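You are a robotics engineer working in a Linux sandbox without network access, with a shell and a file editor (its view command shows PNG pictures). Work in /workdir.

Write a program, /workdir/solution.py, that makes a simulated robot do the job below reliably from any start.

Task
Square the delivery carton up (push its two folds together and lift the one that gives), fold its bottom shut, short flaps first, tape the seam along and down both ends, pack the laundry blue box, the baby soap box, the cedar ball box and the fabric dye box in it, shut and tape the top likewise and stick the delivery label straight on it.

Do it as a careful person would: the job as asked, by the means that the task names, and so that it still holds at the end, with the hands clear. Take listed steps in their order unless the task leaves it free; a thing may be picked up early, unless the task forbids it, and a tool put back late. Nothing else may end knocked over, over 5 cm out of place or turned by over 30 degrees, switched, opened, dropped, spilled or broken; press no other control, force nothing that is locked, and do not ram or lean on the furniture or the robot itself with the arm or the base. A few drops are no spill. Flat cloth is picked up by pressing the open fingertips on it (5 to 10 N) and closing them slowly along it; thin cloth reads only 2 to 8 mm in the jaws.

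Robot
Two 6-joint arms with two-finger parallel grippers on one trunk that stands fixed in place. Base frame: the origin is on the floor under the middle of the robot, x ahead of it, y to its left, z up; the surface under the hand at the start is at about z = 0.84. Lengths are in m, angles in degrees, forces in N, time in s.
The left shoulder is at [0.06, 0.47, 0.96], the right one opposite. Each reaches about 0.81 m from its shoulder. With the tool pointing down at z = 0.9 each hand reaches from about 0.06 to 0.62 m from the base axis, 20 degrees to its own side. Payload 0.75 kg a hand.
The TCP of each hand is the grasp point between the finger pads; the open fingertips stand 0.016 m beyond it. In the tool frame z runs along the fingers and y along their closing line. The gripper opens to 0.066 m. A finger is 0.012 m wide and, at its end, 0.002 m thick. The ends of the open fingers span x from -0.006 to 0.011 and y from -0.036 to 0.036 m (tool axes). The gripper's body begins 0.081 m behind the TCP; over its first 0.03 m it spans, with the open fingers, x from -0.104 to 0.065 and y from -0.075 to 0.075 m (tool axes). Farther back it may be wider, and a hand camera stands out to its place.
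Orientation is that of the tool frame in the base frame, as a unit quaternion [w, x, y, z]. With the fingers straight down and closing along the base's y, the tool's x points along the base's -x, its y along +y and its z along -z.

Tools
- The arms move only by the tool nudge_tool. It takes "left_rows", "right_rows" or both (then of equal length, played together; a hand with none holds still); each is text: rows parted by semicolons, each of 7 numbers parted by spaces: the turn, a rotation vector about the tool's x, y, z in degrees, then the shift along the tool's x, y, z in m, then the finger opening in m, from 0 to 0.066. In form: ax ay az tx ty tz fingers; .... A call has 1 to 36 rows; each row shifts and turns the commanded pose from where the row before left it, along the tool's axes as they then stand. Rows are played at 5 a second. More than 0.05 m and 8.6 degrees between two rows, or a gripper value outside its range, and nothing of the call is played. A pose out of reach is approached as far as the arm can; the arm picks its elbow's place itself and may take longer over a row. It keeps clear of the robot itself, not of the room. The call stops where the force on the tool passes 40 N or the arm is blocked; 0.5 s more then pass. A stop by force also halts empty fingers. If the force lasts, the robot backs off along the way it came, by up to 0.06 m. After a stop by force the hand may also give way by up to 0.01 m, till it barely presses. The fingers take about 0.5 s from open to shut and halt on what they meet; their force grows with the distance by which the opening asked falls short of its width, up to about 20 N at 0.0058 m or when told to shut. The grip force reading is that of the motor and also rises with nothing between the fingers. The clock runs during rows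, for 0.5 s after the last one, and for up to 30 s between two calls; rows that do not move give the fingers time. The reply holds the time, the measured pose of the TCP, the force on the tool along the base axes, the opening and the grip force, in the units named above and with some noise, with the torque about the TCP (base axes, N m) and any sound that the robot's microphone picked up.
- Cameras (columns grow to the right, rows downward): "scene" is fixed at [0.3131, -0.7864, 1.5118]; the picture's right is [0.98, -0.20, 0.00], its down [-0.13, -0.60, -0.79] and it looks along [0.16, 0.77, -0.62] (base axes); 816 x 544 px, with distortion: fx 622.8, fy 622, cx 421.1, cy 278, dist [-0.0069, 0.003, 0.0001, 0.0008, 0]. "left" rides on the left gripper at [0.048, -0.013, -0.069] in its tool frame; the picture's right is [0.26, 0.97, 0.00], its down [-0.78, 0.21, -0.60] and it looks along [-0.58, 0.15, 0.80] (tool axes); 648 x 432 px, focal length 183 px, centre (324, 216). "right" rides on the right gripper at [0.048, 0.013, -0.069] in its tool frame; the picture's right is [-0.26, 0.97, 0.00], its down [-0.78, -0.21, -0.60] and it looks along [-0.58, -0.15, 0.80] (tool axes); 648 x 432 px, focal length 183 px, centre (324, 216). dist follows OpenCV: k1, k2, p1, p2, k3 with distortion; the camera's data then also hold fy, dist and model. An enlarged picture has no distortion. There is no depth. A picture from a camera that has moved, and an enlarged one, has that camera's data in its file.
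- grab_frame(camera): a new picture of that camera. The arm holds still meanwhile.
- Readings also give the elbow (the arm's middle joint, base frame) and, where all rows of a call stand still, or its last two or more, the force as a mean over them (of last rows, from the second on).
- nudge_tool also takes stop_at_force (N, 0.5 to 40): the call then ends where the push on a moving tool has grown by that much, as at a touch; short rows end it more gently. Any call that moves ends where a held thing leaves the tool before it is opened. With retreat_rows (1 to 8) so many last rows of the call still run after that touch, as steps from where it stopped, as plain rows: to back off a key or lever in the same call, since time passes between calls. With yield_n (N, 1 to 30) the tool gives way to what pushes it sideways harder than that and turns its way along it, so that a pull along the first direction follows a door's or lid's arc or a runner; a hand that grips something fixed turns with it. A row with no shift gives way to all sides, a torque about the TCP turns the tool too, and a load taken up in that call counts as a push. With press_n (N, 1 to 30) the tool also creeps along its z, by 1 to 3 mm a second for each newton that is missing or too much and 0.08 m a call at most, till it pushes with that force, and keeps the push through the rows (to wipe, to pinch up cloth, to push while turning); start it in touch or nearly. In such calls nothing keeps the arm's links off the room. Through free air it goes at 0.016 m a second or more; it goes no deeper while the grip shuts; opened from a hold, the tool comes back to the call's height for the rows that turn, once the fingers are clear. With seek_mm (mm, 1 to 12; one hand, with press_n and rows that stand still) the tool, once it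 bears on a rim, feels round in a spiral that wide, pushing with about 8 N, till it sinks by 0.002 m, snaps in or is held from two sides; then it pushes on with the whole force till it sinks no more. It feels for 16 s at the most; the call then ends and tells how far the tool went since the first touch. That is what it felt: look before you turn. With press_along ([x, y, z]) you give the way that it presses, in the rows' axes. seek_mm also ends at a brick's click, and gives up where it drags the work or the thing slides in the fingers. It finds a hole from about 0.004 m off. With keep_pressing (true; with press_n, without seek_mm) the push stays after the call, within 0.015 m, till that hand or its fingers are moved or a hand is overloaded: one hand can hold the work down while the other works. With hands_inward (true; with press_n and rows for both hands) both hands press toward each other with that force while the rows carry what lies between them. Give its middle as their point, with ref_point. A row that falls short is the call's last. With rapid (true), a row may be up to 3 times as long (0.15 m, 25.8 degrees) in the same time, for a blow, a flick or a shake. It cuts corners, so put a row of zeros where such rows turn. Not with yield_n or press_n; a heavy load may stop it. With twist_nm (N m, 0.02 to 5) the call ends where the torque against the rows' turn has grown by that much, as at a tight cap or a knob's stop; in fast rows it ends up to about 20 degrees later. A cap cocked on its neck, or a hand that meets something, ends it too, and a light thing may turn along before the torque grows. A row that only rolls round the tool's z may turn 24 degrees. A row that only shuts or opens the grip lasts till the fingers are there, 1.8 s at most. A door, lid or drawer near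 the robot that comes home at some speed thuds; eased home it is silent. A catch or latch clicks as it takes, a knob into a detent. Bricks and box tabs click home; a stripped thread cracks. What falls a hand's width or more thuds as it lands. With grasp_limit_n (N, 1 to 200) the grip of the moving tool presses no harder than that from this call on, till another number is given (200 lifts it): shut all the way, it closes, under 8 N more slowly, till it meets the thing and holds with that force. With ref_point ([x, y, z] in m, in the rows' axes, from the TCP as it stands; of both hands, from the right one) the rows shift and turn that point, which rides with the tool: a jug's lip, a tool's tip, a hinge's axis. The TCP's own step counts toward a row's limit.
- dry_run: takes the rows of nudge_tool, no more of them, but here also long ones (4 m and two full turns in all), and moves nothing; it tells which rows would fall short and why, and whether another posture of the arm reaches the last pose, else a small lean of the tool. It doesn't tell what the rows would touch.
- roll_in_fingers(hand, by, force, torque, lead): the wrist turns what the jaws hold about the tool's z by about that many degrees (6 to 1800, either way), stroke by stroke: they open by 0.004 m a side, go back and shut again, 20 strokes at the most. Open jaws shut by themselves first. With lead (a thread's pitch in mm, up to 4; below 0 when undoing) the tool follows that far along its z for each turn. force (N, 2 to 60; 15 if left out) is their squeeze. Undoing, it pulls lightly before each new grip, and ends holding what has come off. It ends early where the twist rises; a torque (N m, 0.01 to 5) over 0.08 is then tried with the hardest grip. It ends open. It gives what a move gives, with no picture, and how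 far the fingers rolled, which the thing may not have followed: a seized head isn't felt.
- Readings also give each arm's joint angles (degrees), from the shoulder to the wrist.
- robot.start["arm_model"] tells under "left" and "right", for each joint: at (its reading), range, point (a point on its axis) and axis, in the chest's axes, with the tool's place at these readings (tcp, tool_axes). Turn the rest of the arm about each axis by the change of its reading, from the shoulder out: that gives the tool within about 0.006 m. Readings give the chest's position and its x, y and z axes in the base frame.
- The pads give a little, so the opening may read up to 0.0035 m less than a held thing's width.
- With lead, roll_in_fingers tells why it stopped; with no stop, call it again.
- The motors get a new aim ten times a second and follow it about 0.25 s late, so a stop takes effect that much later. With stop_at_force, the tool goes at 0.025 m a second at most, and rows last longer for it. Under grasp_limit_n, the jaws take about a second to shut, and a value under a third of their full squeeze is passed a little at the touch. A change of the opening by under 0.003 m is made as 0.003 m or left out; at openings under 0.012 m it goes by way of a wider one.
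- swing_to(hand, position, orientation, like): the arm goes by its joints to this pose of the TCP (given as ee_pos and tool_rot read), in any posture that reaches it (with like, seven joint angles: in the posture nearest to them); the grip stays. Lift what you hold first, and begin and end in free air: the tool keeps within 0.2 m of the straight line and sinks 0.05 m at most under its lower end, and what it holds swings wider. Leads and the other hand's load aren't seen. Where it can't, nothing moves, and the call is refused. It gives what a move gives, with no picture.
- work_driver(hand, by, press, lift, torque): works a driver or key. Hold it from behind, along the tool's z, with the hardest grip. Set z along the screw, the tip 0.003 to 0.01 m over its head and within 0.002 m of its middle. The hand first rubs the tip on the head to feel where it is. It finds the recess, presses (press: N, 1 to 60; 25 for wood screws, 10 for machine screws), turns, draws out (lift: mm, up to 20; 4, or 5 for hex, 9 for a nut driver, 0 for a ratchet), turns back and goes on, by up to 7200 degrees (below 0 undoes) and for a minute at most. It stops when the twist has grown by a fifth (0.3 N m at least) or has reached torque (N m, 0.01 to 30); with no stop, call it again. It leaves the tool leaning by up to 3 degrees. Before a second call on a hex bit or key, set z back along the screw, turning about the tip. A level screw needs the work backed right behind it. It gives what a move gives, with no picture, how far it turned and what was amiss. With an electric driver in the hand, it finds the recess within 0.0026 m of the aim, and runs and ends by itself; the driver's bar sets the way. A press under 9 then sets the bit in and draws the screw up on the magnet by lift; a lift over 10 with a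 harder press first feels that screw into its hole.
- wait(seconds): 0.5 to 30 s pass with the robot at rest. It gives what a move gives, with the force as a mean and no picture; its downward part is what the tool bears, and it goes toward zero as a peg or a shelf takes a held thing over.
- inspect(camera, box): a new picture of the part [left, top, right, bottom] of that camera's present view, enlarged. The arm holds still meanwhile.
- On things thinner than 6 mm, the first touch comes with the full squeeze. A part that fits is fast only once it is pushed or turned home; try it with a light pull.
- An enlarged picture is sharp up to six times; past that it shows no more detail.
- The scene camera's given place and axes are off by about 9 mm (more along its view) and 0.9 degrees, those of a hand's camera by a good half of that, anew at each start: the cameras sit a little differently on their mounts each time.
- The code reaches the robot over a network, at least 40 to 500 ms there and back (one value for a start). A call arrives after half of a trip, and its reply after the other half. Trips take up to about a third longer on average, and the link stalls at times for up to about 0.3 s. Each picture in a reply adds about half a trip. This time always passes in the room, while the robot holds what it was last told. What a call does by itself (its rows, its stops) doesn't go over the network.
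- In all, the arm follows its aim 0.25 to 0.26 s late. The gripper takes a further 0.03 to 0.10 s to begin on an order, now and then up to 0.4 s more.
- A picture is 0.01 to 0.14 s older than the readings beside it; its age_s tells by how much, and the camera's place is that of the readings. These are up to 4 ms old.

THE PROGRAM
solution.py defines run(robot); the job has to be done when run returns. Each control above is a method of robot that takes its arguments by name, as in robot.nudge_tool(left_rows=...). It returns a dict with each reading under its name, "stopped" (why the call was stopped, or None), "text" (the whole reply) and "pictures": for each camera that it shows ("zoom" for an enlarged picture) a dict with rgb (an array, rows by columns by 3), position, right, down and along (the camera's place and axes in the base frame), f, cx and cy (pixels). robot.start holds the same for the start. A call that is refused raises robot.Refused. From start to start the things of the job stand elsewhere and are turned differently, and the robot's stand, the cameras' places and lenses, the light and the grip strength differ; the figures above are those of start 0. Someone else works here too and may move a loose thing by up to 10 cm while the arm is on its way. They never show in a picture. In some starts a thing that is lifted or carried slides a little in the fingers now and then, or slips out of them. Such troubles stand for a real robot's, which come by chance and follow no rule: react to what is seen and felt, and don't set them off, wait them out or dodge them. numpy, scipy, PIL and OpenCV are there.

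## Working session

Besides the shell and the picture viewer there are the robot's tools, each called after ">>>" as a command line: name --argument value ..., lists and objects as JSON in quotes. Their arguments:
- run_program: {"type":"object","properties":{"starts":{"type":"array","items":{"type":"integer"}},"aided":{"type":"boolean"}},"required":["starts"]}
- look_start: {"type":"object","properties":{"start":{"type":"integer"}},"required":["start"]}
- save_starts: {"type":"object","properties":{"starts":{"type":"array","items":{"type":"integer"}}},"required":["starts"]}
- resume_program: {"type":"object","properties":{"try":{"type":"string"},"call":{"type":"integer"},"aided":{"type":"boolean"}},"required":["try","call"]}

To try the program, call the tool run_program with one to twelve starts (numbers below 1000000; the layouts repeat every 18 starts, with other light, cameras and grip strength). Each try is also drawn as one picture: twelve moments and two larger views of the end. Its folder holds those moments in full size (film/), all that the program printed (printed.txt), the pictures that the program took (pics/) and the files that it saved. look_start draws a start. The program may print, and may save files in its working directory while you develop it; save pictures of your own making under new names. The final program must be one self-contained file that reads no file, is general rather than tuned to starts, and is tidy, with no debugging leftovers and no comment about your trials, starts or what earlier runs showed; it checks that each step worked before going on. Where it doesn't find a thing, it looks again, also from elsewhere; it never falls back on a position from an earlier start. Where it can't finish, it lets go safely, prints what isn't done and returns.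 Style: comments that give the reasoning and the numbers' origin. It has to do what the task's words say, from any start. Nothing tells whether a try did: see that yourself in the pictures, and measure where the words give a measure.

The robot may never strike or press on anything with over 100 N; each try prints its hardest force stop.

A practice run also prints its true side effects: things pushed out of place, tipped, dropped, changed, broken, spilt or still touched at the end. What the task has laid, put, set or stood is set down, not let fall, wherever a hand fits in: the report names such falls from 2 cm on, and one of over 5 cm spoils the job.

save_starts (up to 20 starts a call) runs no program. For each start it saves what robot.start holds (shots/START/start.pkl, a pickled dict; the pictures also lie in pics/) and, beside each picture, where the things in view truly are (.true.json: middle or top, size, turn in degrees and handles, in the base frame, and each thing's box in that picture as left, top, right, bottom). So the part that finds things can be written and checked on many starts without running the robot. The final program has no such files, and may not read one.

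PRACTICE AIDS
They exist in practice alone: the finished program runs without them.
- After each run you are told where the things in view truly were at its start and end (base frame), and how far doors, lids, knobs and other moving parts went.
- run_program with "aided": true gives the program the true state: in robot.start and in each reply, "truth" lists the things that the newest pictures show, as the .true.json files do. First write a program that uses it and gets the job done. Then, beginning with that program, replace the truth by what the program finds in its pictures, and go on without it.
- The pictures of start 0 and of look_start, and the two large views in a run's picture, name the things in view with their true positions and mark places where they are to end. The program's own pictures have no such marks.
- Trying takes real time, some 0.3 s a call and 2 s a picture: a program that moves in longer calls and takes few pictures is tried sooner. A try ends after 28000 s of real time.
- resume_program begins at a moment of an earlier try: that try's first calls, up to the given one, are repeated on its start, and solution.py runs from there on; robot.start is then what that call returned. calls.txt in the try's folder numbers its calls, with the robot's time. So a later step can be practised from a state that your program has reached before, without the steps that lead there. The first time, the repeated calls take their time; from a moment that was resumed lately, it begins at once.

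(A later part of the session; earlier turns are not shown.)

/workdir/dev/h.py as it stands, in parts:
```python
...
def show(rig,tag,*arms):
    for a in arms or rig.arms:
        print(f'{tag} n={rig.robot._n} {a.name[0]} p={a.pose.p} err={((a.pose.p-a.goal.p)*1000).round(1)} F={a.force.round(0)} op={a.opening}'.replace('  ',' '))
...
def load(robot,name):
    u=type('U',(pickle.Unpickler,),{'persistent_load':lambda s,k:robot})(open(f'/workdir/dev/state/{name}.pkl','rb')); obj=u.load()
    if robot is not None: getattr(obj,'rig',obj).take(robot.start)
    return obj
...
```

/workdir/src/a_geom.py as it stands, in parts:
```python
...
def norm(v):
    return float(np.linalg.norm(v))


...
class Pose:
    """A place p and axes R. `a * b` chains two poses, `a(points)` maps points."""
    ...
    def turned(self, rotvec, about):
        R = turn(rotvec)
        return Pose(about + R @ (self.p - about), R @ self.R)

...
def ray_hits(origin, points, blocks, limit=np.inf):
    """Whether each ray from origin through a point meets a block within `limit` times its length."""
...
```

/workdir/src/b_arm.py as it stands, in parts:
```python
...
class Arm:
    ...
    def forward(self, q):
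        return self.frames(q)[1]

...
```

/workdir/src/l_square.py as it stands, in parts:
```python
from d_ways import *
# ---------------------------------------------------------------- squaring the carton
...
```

```bash
cd /workdir; cat > /tmp/c.py <<'E'
import pickle,numpy as np,json,sys
sys.path.insert(0,'/workdir/dev'); from h import *
def proj(p,P):
    d=np.asarray(P)-p['position']; z=d@p['along']; return np.stack([p['cx']+p['f']*(d@p['right'])/z,p['cy']+p['f']*(d@p['down'])/z],-1),z
for k in (0,2,4,7,9,11,14,17,19,22,26,28,31,34):
    s=pickle.load(open(f'/workdir/shots/{k}/start.pkl','rb')); T={}
    for c in ('scene','left','right'):
        d=json.load(open(f'/workdir/shots/{k}/pics/000_{c}.true.json')); d=d if isinstance(d,list) else d.get('things',d)
        for t in d: T[t['name']]=t
    C=vec(*T['delivery carton left wall']['centre'])-.11*Y; o=[]
    for c in ('scene','right'):
        p=s['pictures'][c]; im=p['rgb'].astype(float); H,W=im.shape[:2]
        def col(P):
            uv,z=proj(p,P); ok=(z>0)&(uv>0).all(1)&(uv<[W-1,H-1]).all(1); v=im[uv[ok,1].astype(int),uv[ok,0].astype(int)]
            v=v[v.mean(1)>np.percentile(v.mean(1),50)-1] if len(v) else np.ones((1,3)); m=np.median(v,0); return m
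        r=np.random.default_rng(0).uniform(-1,1,(300,3))
        a=col(C+r*(.1,.15,0)); b=col(C+(.18,0,-.008)+r*(.025,.15,0)); f=lambda m:'%3.0f %5.2f %5.2f'%(m[1],*np.log(m[[0,2]]/m[1]))
        o.append(f'card {f(a)} table {f(b)}')
    print('%2d'%k,' | '.join(o))
E
python3 /tmp/c.py; python3 - <<'E'
import cv2,numpy as np,glob
ims=[cv2.resize(cv2.imread(f'/workdir/shots/{k}/pics/000_{c}.png'),(408,272),interpolation=cv2.INTER_AREA) for k,c in ((2,'right'),(7,'right'),(9,'right'),(26,'right'),(2,'left'),(7,'left'),(9,'left'),(26,'left'))]
cv2.imwrite('/tmp/m.png',np.vstack([np.hstack(ims[i:i+4]) for i in (0,4)]))
E
```

```text
 0 card 119  0.11 -0.24 table 183 -0.06  0.02 | card 120  0.11 -0.27 table 157 -0.05 -0.01
 2 card 132  0.20 -0.33 table 187  0.04 -0.06 | card 153  0.16 -0.33 table 214  0.00 -0.07
 4 card 134  0.09 -0.23 table 192 -0.07  0.02 | card 161  0.11 -0.22 table 238 -0.05  0.01
 7 card 146  0.13 -0.32 table 196 -0.02 -0.06 | card 131  0.17 -0.33 table 192  0.01 -0.08
 9 card 138  0.14 -0.26 table 205 -0.04 -0.01 | card 142  0.16 -0.28 table 205 -0.01 -0.02
11 card 160  0.11 -0.25 table 205 -0.04 -0.01 | card 137  0.10 -0.25 table 179 -0.05  0.01
14 card 137  0.22 -0.29 table 201  0.05 -0.03 | card 151  0.15 -0.27 table 220 -0.02 -0.01
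17 card 146  0.13 -0.27 table 216 -0.03 -0.02 | card 132  0.15 -0.30 table 214 -0.01 -0.04
19 card 161  0.14 -0.25 table 224 -0.02 -0.01 | card 153  0.11 -0.23 table 219 -0.05  0.02
22 card 138  0.19 -0.31 table 207  0.01 -0.04 | card 138  0.20 -0.34 table 207  0.03 -0.07
26 card 154  0.13 -0.22 table 232 -0.03  0.02 | card 122  0.14 -0.25 table 172 -0.04  0.00
28 card 133  0.15 -0.26 table 190 -0.02  0.00 | card 164  0.13 -0.22 table 250 -0.03  0.01
31 card 154  0.21 -0.30 table 211  0.05 -0.06 | card 113  0.15 -0.28 table 124  0.14 -0.26
34 card 150  0.09 -0.27 table 200 -0.08 -0.02 | card 133  0.13 -0.30 table 216 -0.05 -0.04
```

View /tmp/m.png

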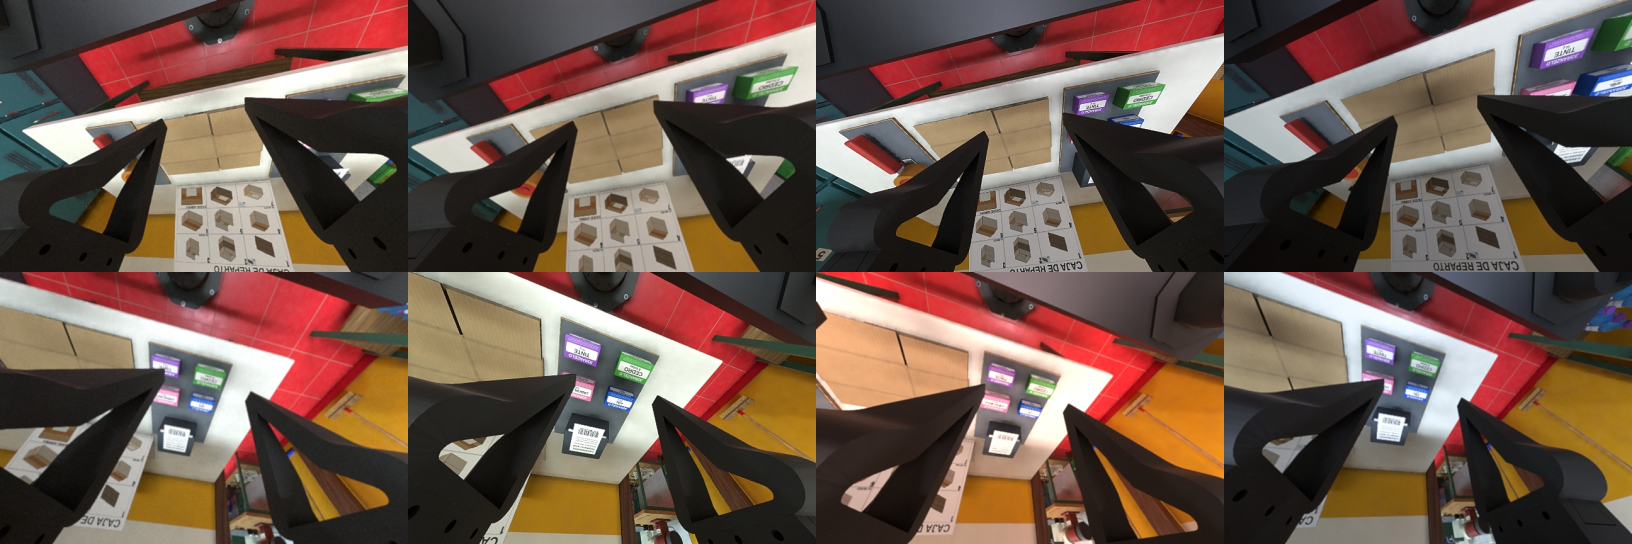

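```bash
cd /workdir; cat > src/e_see.py <<'E'
from d_ways import *
# ---------------------------------------------------------------- pictures

# Colours against the white table, as log(red/green) and log(blue/green): the ends of the stretch that each takes up
# from light to shade, and how far it scatters. Then the least and most brightness, as a share of the table's.
COLOURS = {
    'card': ((0.15, -0.23), (0.22, -0.38), 0.075, 0.12, 1.3),
    'tape': ((0.3, -0.6), (0.45, -1.0), 0.13, 0.12, 1.3),
    'red': ((0.75, -0.1), (1.4, -0.1), 0.25, 0.08, 1.3),
    'white': ((0, 0), (0, 0), 0.06, 0.6, 2.0),
    'board': ((-0.04, 0.08), (-0.04, 0.14), 0.07, 0.15, 0.68),
    'blue': ((-0.4, 0.4), (-1.3, 0.9), 0.25, 0.05, 1.3),
    'pink': ((0.25, 0.1), (0.65, 0.25), 0.11, 0.1, 1.3),
    'green': ((-0.3, -0.4), (-0.9, -0.8), 0.22, 0.05, 1.3),
    'purple': ((0.2, 0.4), (0.55, 0.9), 0.16, 0.05, 1.3),
}
CAMERA = vec(0.048, 0, -0.069)  # where a hand's camera rides, but for 13 mm to the side


def likeness(rgb, names):
    """From 0 to 1: how much colours, given as shares of the table's white, look like one of those named."""
    log = np.log(rgb + 0.02)
    chroma, bright = log[..., ::2] - log[..., 1:2], rgb.mean(-1)
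    best = 0
    for name in names:
        start, end, scatter, darkest, brightest = COLOURS[name]
        way = vec(*end) - start
        off = chroma - start
        off = off - np.clip(off @ way / (way @ way + 1e-9), 0, 1)[..., None] * way
        lit = np.clip((bright / darkest - 0.8) / 0.3, 0, 1) * np.clip((1.1 - bright / brightest) / 0.2, 0, 1)
        best = np.maximum(best, lit / (1 + ((off * off).sum(-1) / scatter ** 2) ** 2))
    return best


def nudged(change, about):
    """The small motion given as a shift in mm and a turn in degrees about a point."""
    return Pose(change[:3] / 1000).turned(change[3:], about + change[:3] / 1000) if change.any() else Pose()


class View:
    """A picture, where its camera truly was, and what of the robot stood in its way."""

    def __init__(self, picture, arm, hidden):
        self.arm, self.hidden = arm, hidden
        self.read = arm.read if arm else None
        self.told = self.pose = Pose(picture['position'], np.column_stack([picture[k] for k in ('right', 'down', 'along')]))
        self.focal = vec(picture['f'], picture.get('fy', picture['f']))
        self.centre, self.lens = vec(picture['cx'], picture['cy']) - 0.5, picture.get('dist')
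        self.raw = cv2.GaussianBlur(picture['rgb'].astype(np.float32), (0, 0), 0.7)
        self.size = vec(*self.raw.shape[1::-1])
        self.rgb = self.raw / 200

    def placed(self, mount, error=None):
        """The camera's pose, if it sits off by `mount` and its arm's readings lack `error`."""
        if not self.arm:
            return nudged(mount, self.told.p) * self.told
        return (self.arm.forward(self.read + error) * nudged(mount, CAMERA) * self.arm.forward(self.read).inv()
                * self.told)

    def pixels(self, points, pose=None):
        pose = pose or self.pose
        seen = (points - pose.p) @ pose.R
        flat = seen[..., :2] / np.maximum(seen[..., 2:], 1e-3)
        if self.lens is not None:
            (k1, k2, p1, p2, k3), r = self.lens, np.minimum((flat * flat).sum(-1, keepdims=True), 2)
            flat = flat * (1 + r * (k1 + r * (k2 + r * k3)) + 2 * (flat @ vec(p2, p1))[..., None]) + r * vec(p2, p1)
        return self.centre + self.focal * flat

    def inside(self, pixels):
        return ((pixels > 3) & (pixels < self.size - 4)).all(-1)

    def sees(self, points, blocks=()):
        hidden = np.concatenate([self.hidden, blocks]) if len(blocks) else self.hidden
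        return self.inside(self.pixels(points)) & ~ray_hits(self.pose.p, points, hidden, 0.99)

    def sample(self, pixels, image=None):
        flat = pixels.reshape(-1, pixels.shape[-2], 2).astype(np.float32)
        values = cv2.remap(self.rgb if image is None else image, flat, None, cv2.INTER_LINEAR, borderMode=cv2.BORDER_REPLICATE)
        return values.reshape(pixels.shape[:-1] + values.shape[2:])

    def balance(self, table, blocks):
        """The cameras set their own exposure and tint, so colours are taken against the table's bare top."""
        table = table[self.sees(table, blocks)]
        if len(table) < 12:
            return
        found = self.sample(self.pixels(table), self.raw)
        found = found[np.argsort(-found.sum(1))]
        level = found[len(found) // 4].mean()
        found = found[(found.max(1) < 248) & (found.mean(1) > 0.72 * level)]
        tint = np.median(found / found.mean(1, keepdims=True), 0) if len(found) > 5 else 1
        self.rgb = (self.raw / (level * tint)).astype(np.float32)


class Outline:
    """Points along the outline of some blocks as a camera sees it, each with the way out of it in the picture."""

    def __init__(self, view, blocks, others=(), step=0.008):
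        ends = np.array([(8 * i + a, 8 * i + b) for i in range(len(blocks)) for a, b in EDGES])
        corners = blocks.reshape(-1, 3)
        counts = (np.linalg.norm(corners[ends[:, 0]] - corners[ends[:, 1]], axis=1) / step + 0.3).astype(int)
        self.ends = np.repeat(ends, counts, 0)
        self.share = np.concatenate([(np.arange(n) + 0.5) / n for n in counts if n])[:, None]
        points, along = self.on(blocks), corners[self.ends[:, 1]] - corners[self.ends[:, 0]]
        eye = view.pose.p
        out = np.cross(along, points - eye)
        out /= np.linalg.norm(out, axis=1, keepdims=True) + 1e-12
        inward = ray_hits(eye, points + out * 0.0003, blocks)
        keep = inward != ray_hits(eye, points - out * 0.0003, blocks)
        out[inward] *= -1
        keep[keep] = ~ray_hits(eye, (points + out * 0.006)[keep], blocks)
        self.whole = keep.sum()
        for margin in (-0.003, 0.003):
            keep[keep] = view.sees((points + out * margin)[keep], others)
        self.view, self.ends, self.share, self.points, self.out = view, self.ends[keep], self.share[keep], points[keep], out[keep]
        at = view.pixels(self.points)
        normal = (view.pixels(self.points + along[keep] * 0.001) - at)[:, ::-1] * (1, -1)
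        normal /= np.linalg.norm(normal, axis=1, keepdims=True) + 1e-12
        across = ((view.pixels(self.points + self.out * 0.001) - at) * normal).sum(1)
        self.at, self.normal, self.scale = at, normal * np.sign(across)[:, None], np.abs(across) + 1e-3  # px a mm

    def on(self, blocks):
        corners = blocks.reshape(-1, 3)
        return corners[self.ends[:, 0]] * (1 - self.share) + corners[self.ends[:, 1]] * self.share

    def match(self, colours, reach):
        """Look up to `reach` mm across the outline for where the colour ends. Sets `edge` and `found`."""
        if not len(self.at):
            self.edge, self.found = self.at, np.zeros(0, bool)
            return self
        limit = np.clip(reach * self.scale, 2, 40)[:, None]
        steps = np.arange(-math.ceil(limit.max()) - 4, math.ceil(limit.max()) + 4.1, 0.5)
        line = self.at[:, None] + self.normal[:, None] * steps[:, None]
        rgb = sum(self.view.sample(line + (self.normal[:, ::-1] * (k, -k))[:, None]) for k in (-1.5, 0, 1.5)) / 3
        like = gaussian_filter1d(likeness(rgb, colours), 1.5, axis=1)
        drop = like[:, 4:-12] - like[:, 12:-4]
        best = (drop * (1 - 0.3 * np.abs(steps[8:-8]) / limit) * (np.abs(steps[8:-8]) <= limit)).argmax(1)
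        rows = np.arange(len(best))
        # The edge itself is where the colour is halfway between those on either side.
        near = rgb[rows[:, None], best[:, None] + np.arange(3, 14)]
        change = near[:, :2].mean(1) - near[:, -2:].mean(1)
        share = ((near - near[:, -2:].mean(1)[:, None]) * change[:, None]).sum(2) / ((change ** 2).sum(1)[:, None] + 1e-9)
        offset = steps[best + 8] - 2.75 + 0.5 * np.clip(share, 0, 1).sum(1)
        self.edge, self.found = self.at + self.normal * offset[:, None], drop[rows, best] > 0.4
        return self

    def misses(self, points, pose=None):
        """How many pixels the found edges lie outside these points."""
        return ((self.edge - self.view.pixels(points, pose)) * self.normal).sum(1)[self.found]


def solve(misses, values, spread, prior, tolerance, rounds=4):
    """Least squares that outliers pull little at. `misses` gives pixels; `spread` is how sure the prior is."""
    for _ in range(rounds):
        now = misses(values)
        slopes = np.array([(misses(values + step) - now) * 100 for step in np.diag(spread / 100)]).T
        # Neighbouring points of an outline err alike, so each counts as if it were good to 1.5 px only.
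        weight = 1 / (1 + (now / tolerance) ** 2) / max(1.5, tolerance) ** 2
        firmness = slopes.T * weight @ slopes + np.eye(len(values))
        values = values - spread * np.linalg.solve(firmness, slopes.T @ (weight * now) + (values - prior) / spread)
    return values, spread * np.sqrt(np.diag(np.linalg.inv(firmness)))


def fit(views, shape, prior, spread, colours, others=(), reaches=(14, 8, 4, 3), start=None, step=0.008):
    """Find the values for which the blocks `shape(values)` have the outline that the views show.

    Returns them, how sure each is, and the share of the visible outline that lies on an edge of the right colour."""
    count = len(prior)
    # Each camera may still be a little off: by 1 mm on a hand, and by 2.5 mm over the scene.
    spread = np.r_[spread, np.repeat([0.001 if view.arm else 0.0025 for view in views], 3)]
    prior = np.r_[prior, np.zeros(3 * len(views))]
    values = prior if start is None else np.r_[start, prior[count:]]
    for reach in reaches:
        blocks = shape(values[:count])
        outlines = [Outline(view, blocks, others, step).match(colours, reach) for view in views]

        def misses(values):
            blocks = shape(values[:count])
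            return np.concatenate([outline.misses(outline.on(blocks) + shift)
                                   for outline, shift in zip(outlines, values[count:].reshape(-1, 3))])

        values, doubt = solve(misses, values, spread, prior, max(0.6, reach / 6), 3)
    return values[:count], doubt[:count], (np.abs(misses(values)) < 1.3).sum() / max(sum(len(o.at) for o in outlines), 25)


def sweep_for(views, blocks, colours, reach, turns, others=(), step=0.008):
    """The shift and turn on the table that bring the blocks' outline best onto patches of their colour."""
    middle = blocks.mean((0, 1))
    line = np.arange(-round(reach / step), round(reach / step) + 1) * step
    shifts = np.array([(x, y, 0) for x in line for y in line])
    maps = [cv2.GaussianBlur(likeness(view.rgb, colours).astype(np.float32), (0, 0), 1.5) for view in views]
    best = (-np.inf, Pose())
    for angle in turns:
        motion, score = Pose().turned(angle * Z, middle), -0.1 * np.linalg.norm(shifts, axis=1)
        for view, image in zip(views, maps):
            outline = Outline(view, motion(blocks), others, step * 2)
            for side in (-1, 1) if len(outline.at) > 3 else ():
                at = view.pixels(outline.points + side * outline.out * step * 0.8 + shifts[:, None])
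                score = score - side * (view.sample(at, image) * view.inside(at)).sum(1) / outline.whole
        best = max(best, (score.max(), motion + shifts[score.argmax()]), key=lambda pair: pair[0])
    return best[1]
E
sed -i 's/^from d_ways import \*/from e_see import */' src/l_square.py
cat > /tmp/c.py <<'E'
import pickle,numpy as np,json,sys
sys.path.insert(0,'/workdir/dev'); from h import *
s=pickle.load(open('/workdir/shots/2/start.pkl','rb')); p=s['pictures']['right']
def bp(p,u,v,z=.84):
    d=np.array(p['along'])+np.array(p['right'])*(u-p['cx'])/p['f']+np.array(p['down'])*(v-p['cy'])/p['f']; return p['position']+d*(z-p['position'][2])/d[2]
print(bp(p,24*1.588,130*1.588))
p=pickle.load(open('/workdir/shots/17/start.pkl','rb'))['pictures']['scene']; print(bp(p,556,163),bp(p,412,530),bp(p,130,135))
E
python3 /tmp/c.py
```

```text
[ 0.278 -0.664  0.84 ]
[ 0.282 -0.808  0.84 ] [0.275 0.345 0.84 ] [ 1.41  -0.628  0.84 ]
```

```bash
cd /workdir; ls; wc -l src/*.py dev/*.py
```

```text
dev
pics
runs
shots
solution.py
src
start0
   168 src/a_geom.py
   319 src/b_arm.py
    80 src/c_things.py
    77 src/d_ways.py
   200 src/e_see.py
    96 src/l_square.py
   129 src/m_close.py
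   204 src/n_tape.py
    48 src/o_turn.py
   109 src/p_pack.py
    59 src/q_label.py
    69 dev/aid.py
    20 dev/cal1.py
    33 dev/cal2.py
    53 dev/dry.py
    80 dev/fast.py
   116 dev/h.py
    16 dev/kin.py
   145 dev/lib.py
    14 dev/mont.py
    18 dev/rect.py
    27 dev/search1.py
    26 dev/search2.py
    21 dev/search3.py
    21 dev/sysid.py
     7 dev/two.py
    95 dev/vis.py
  2250 total
```

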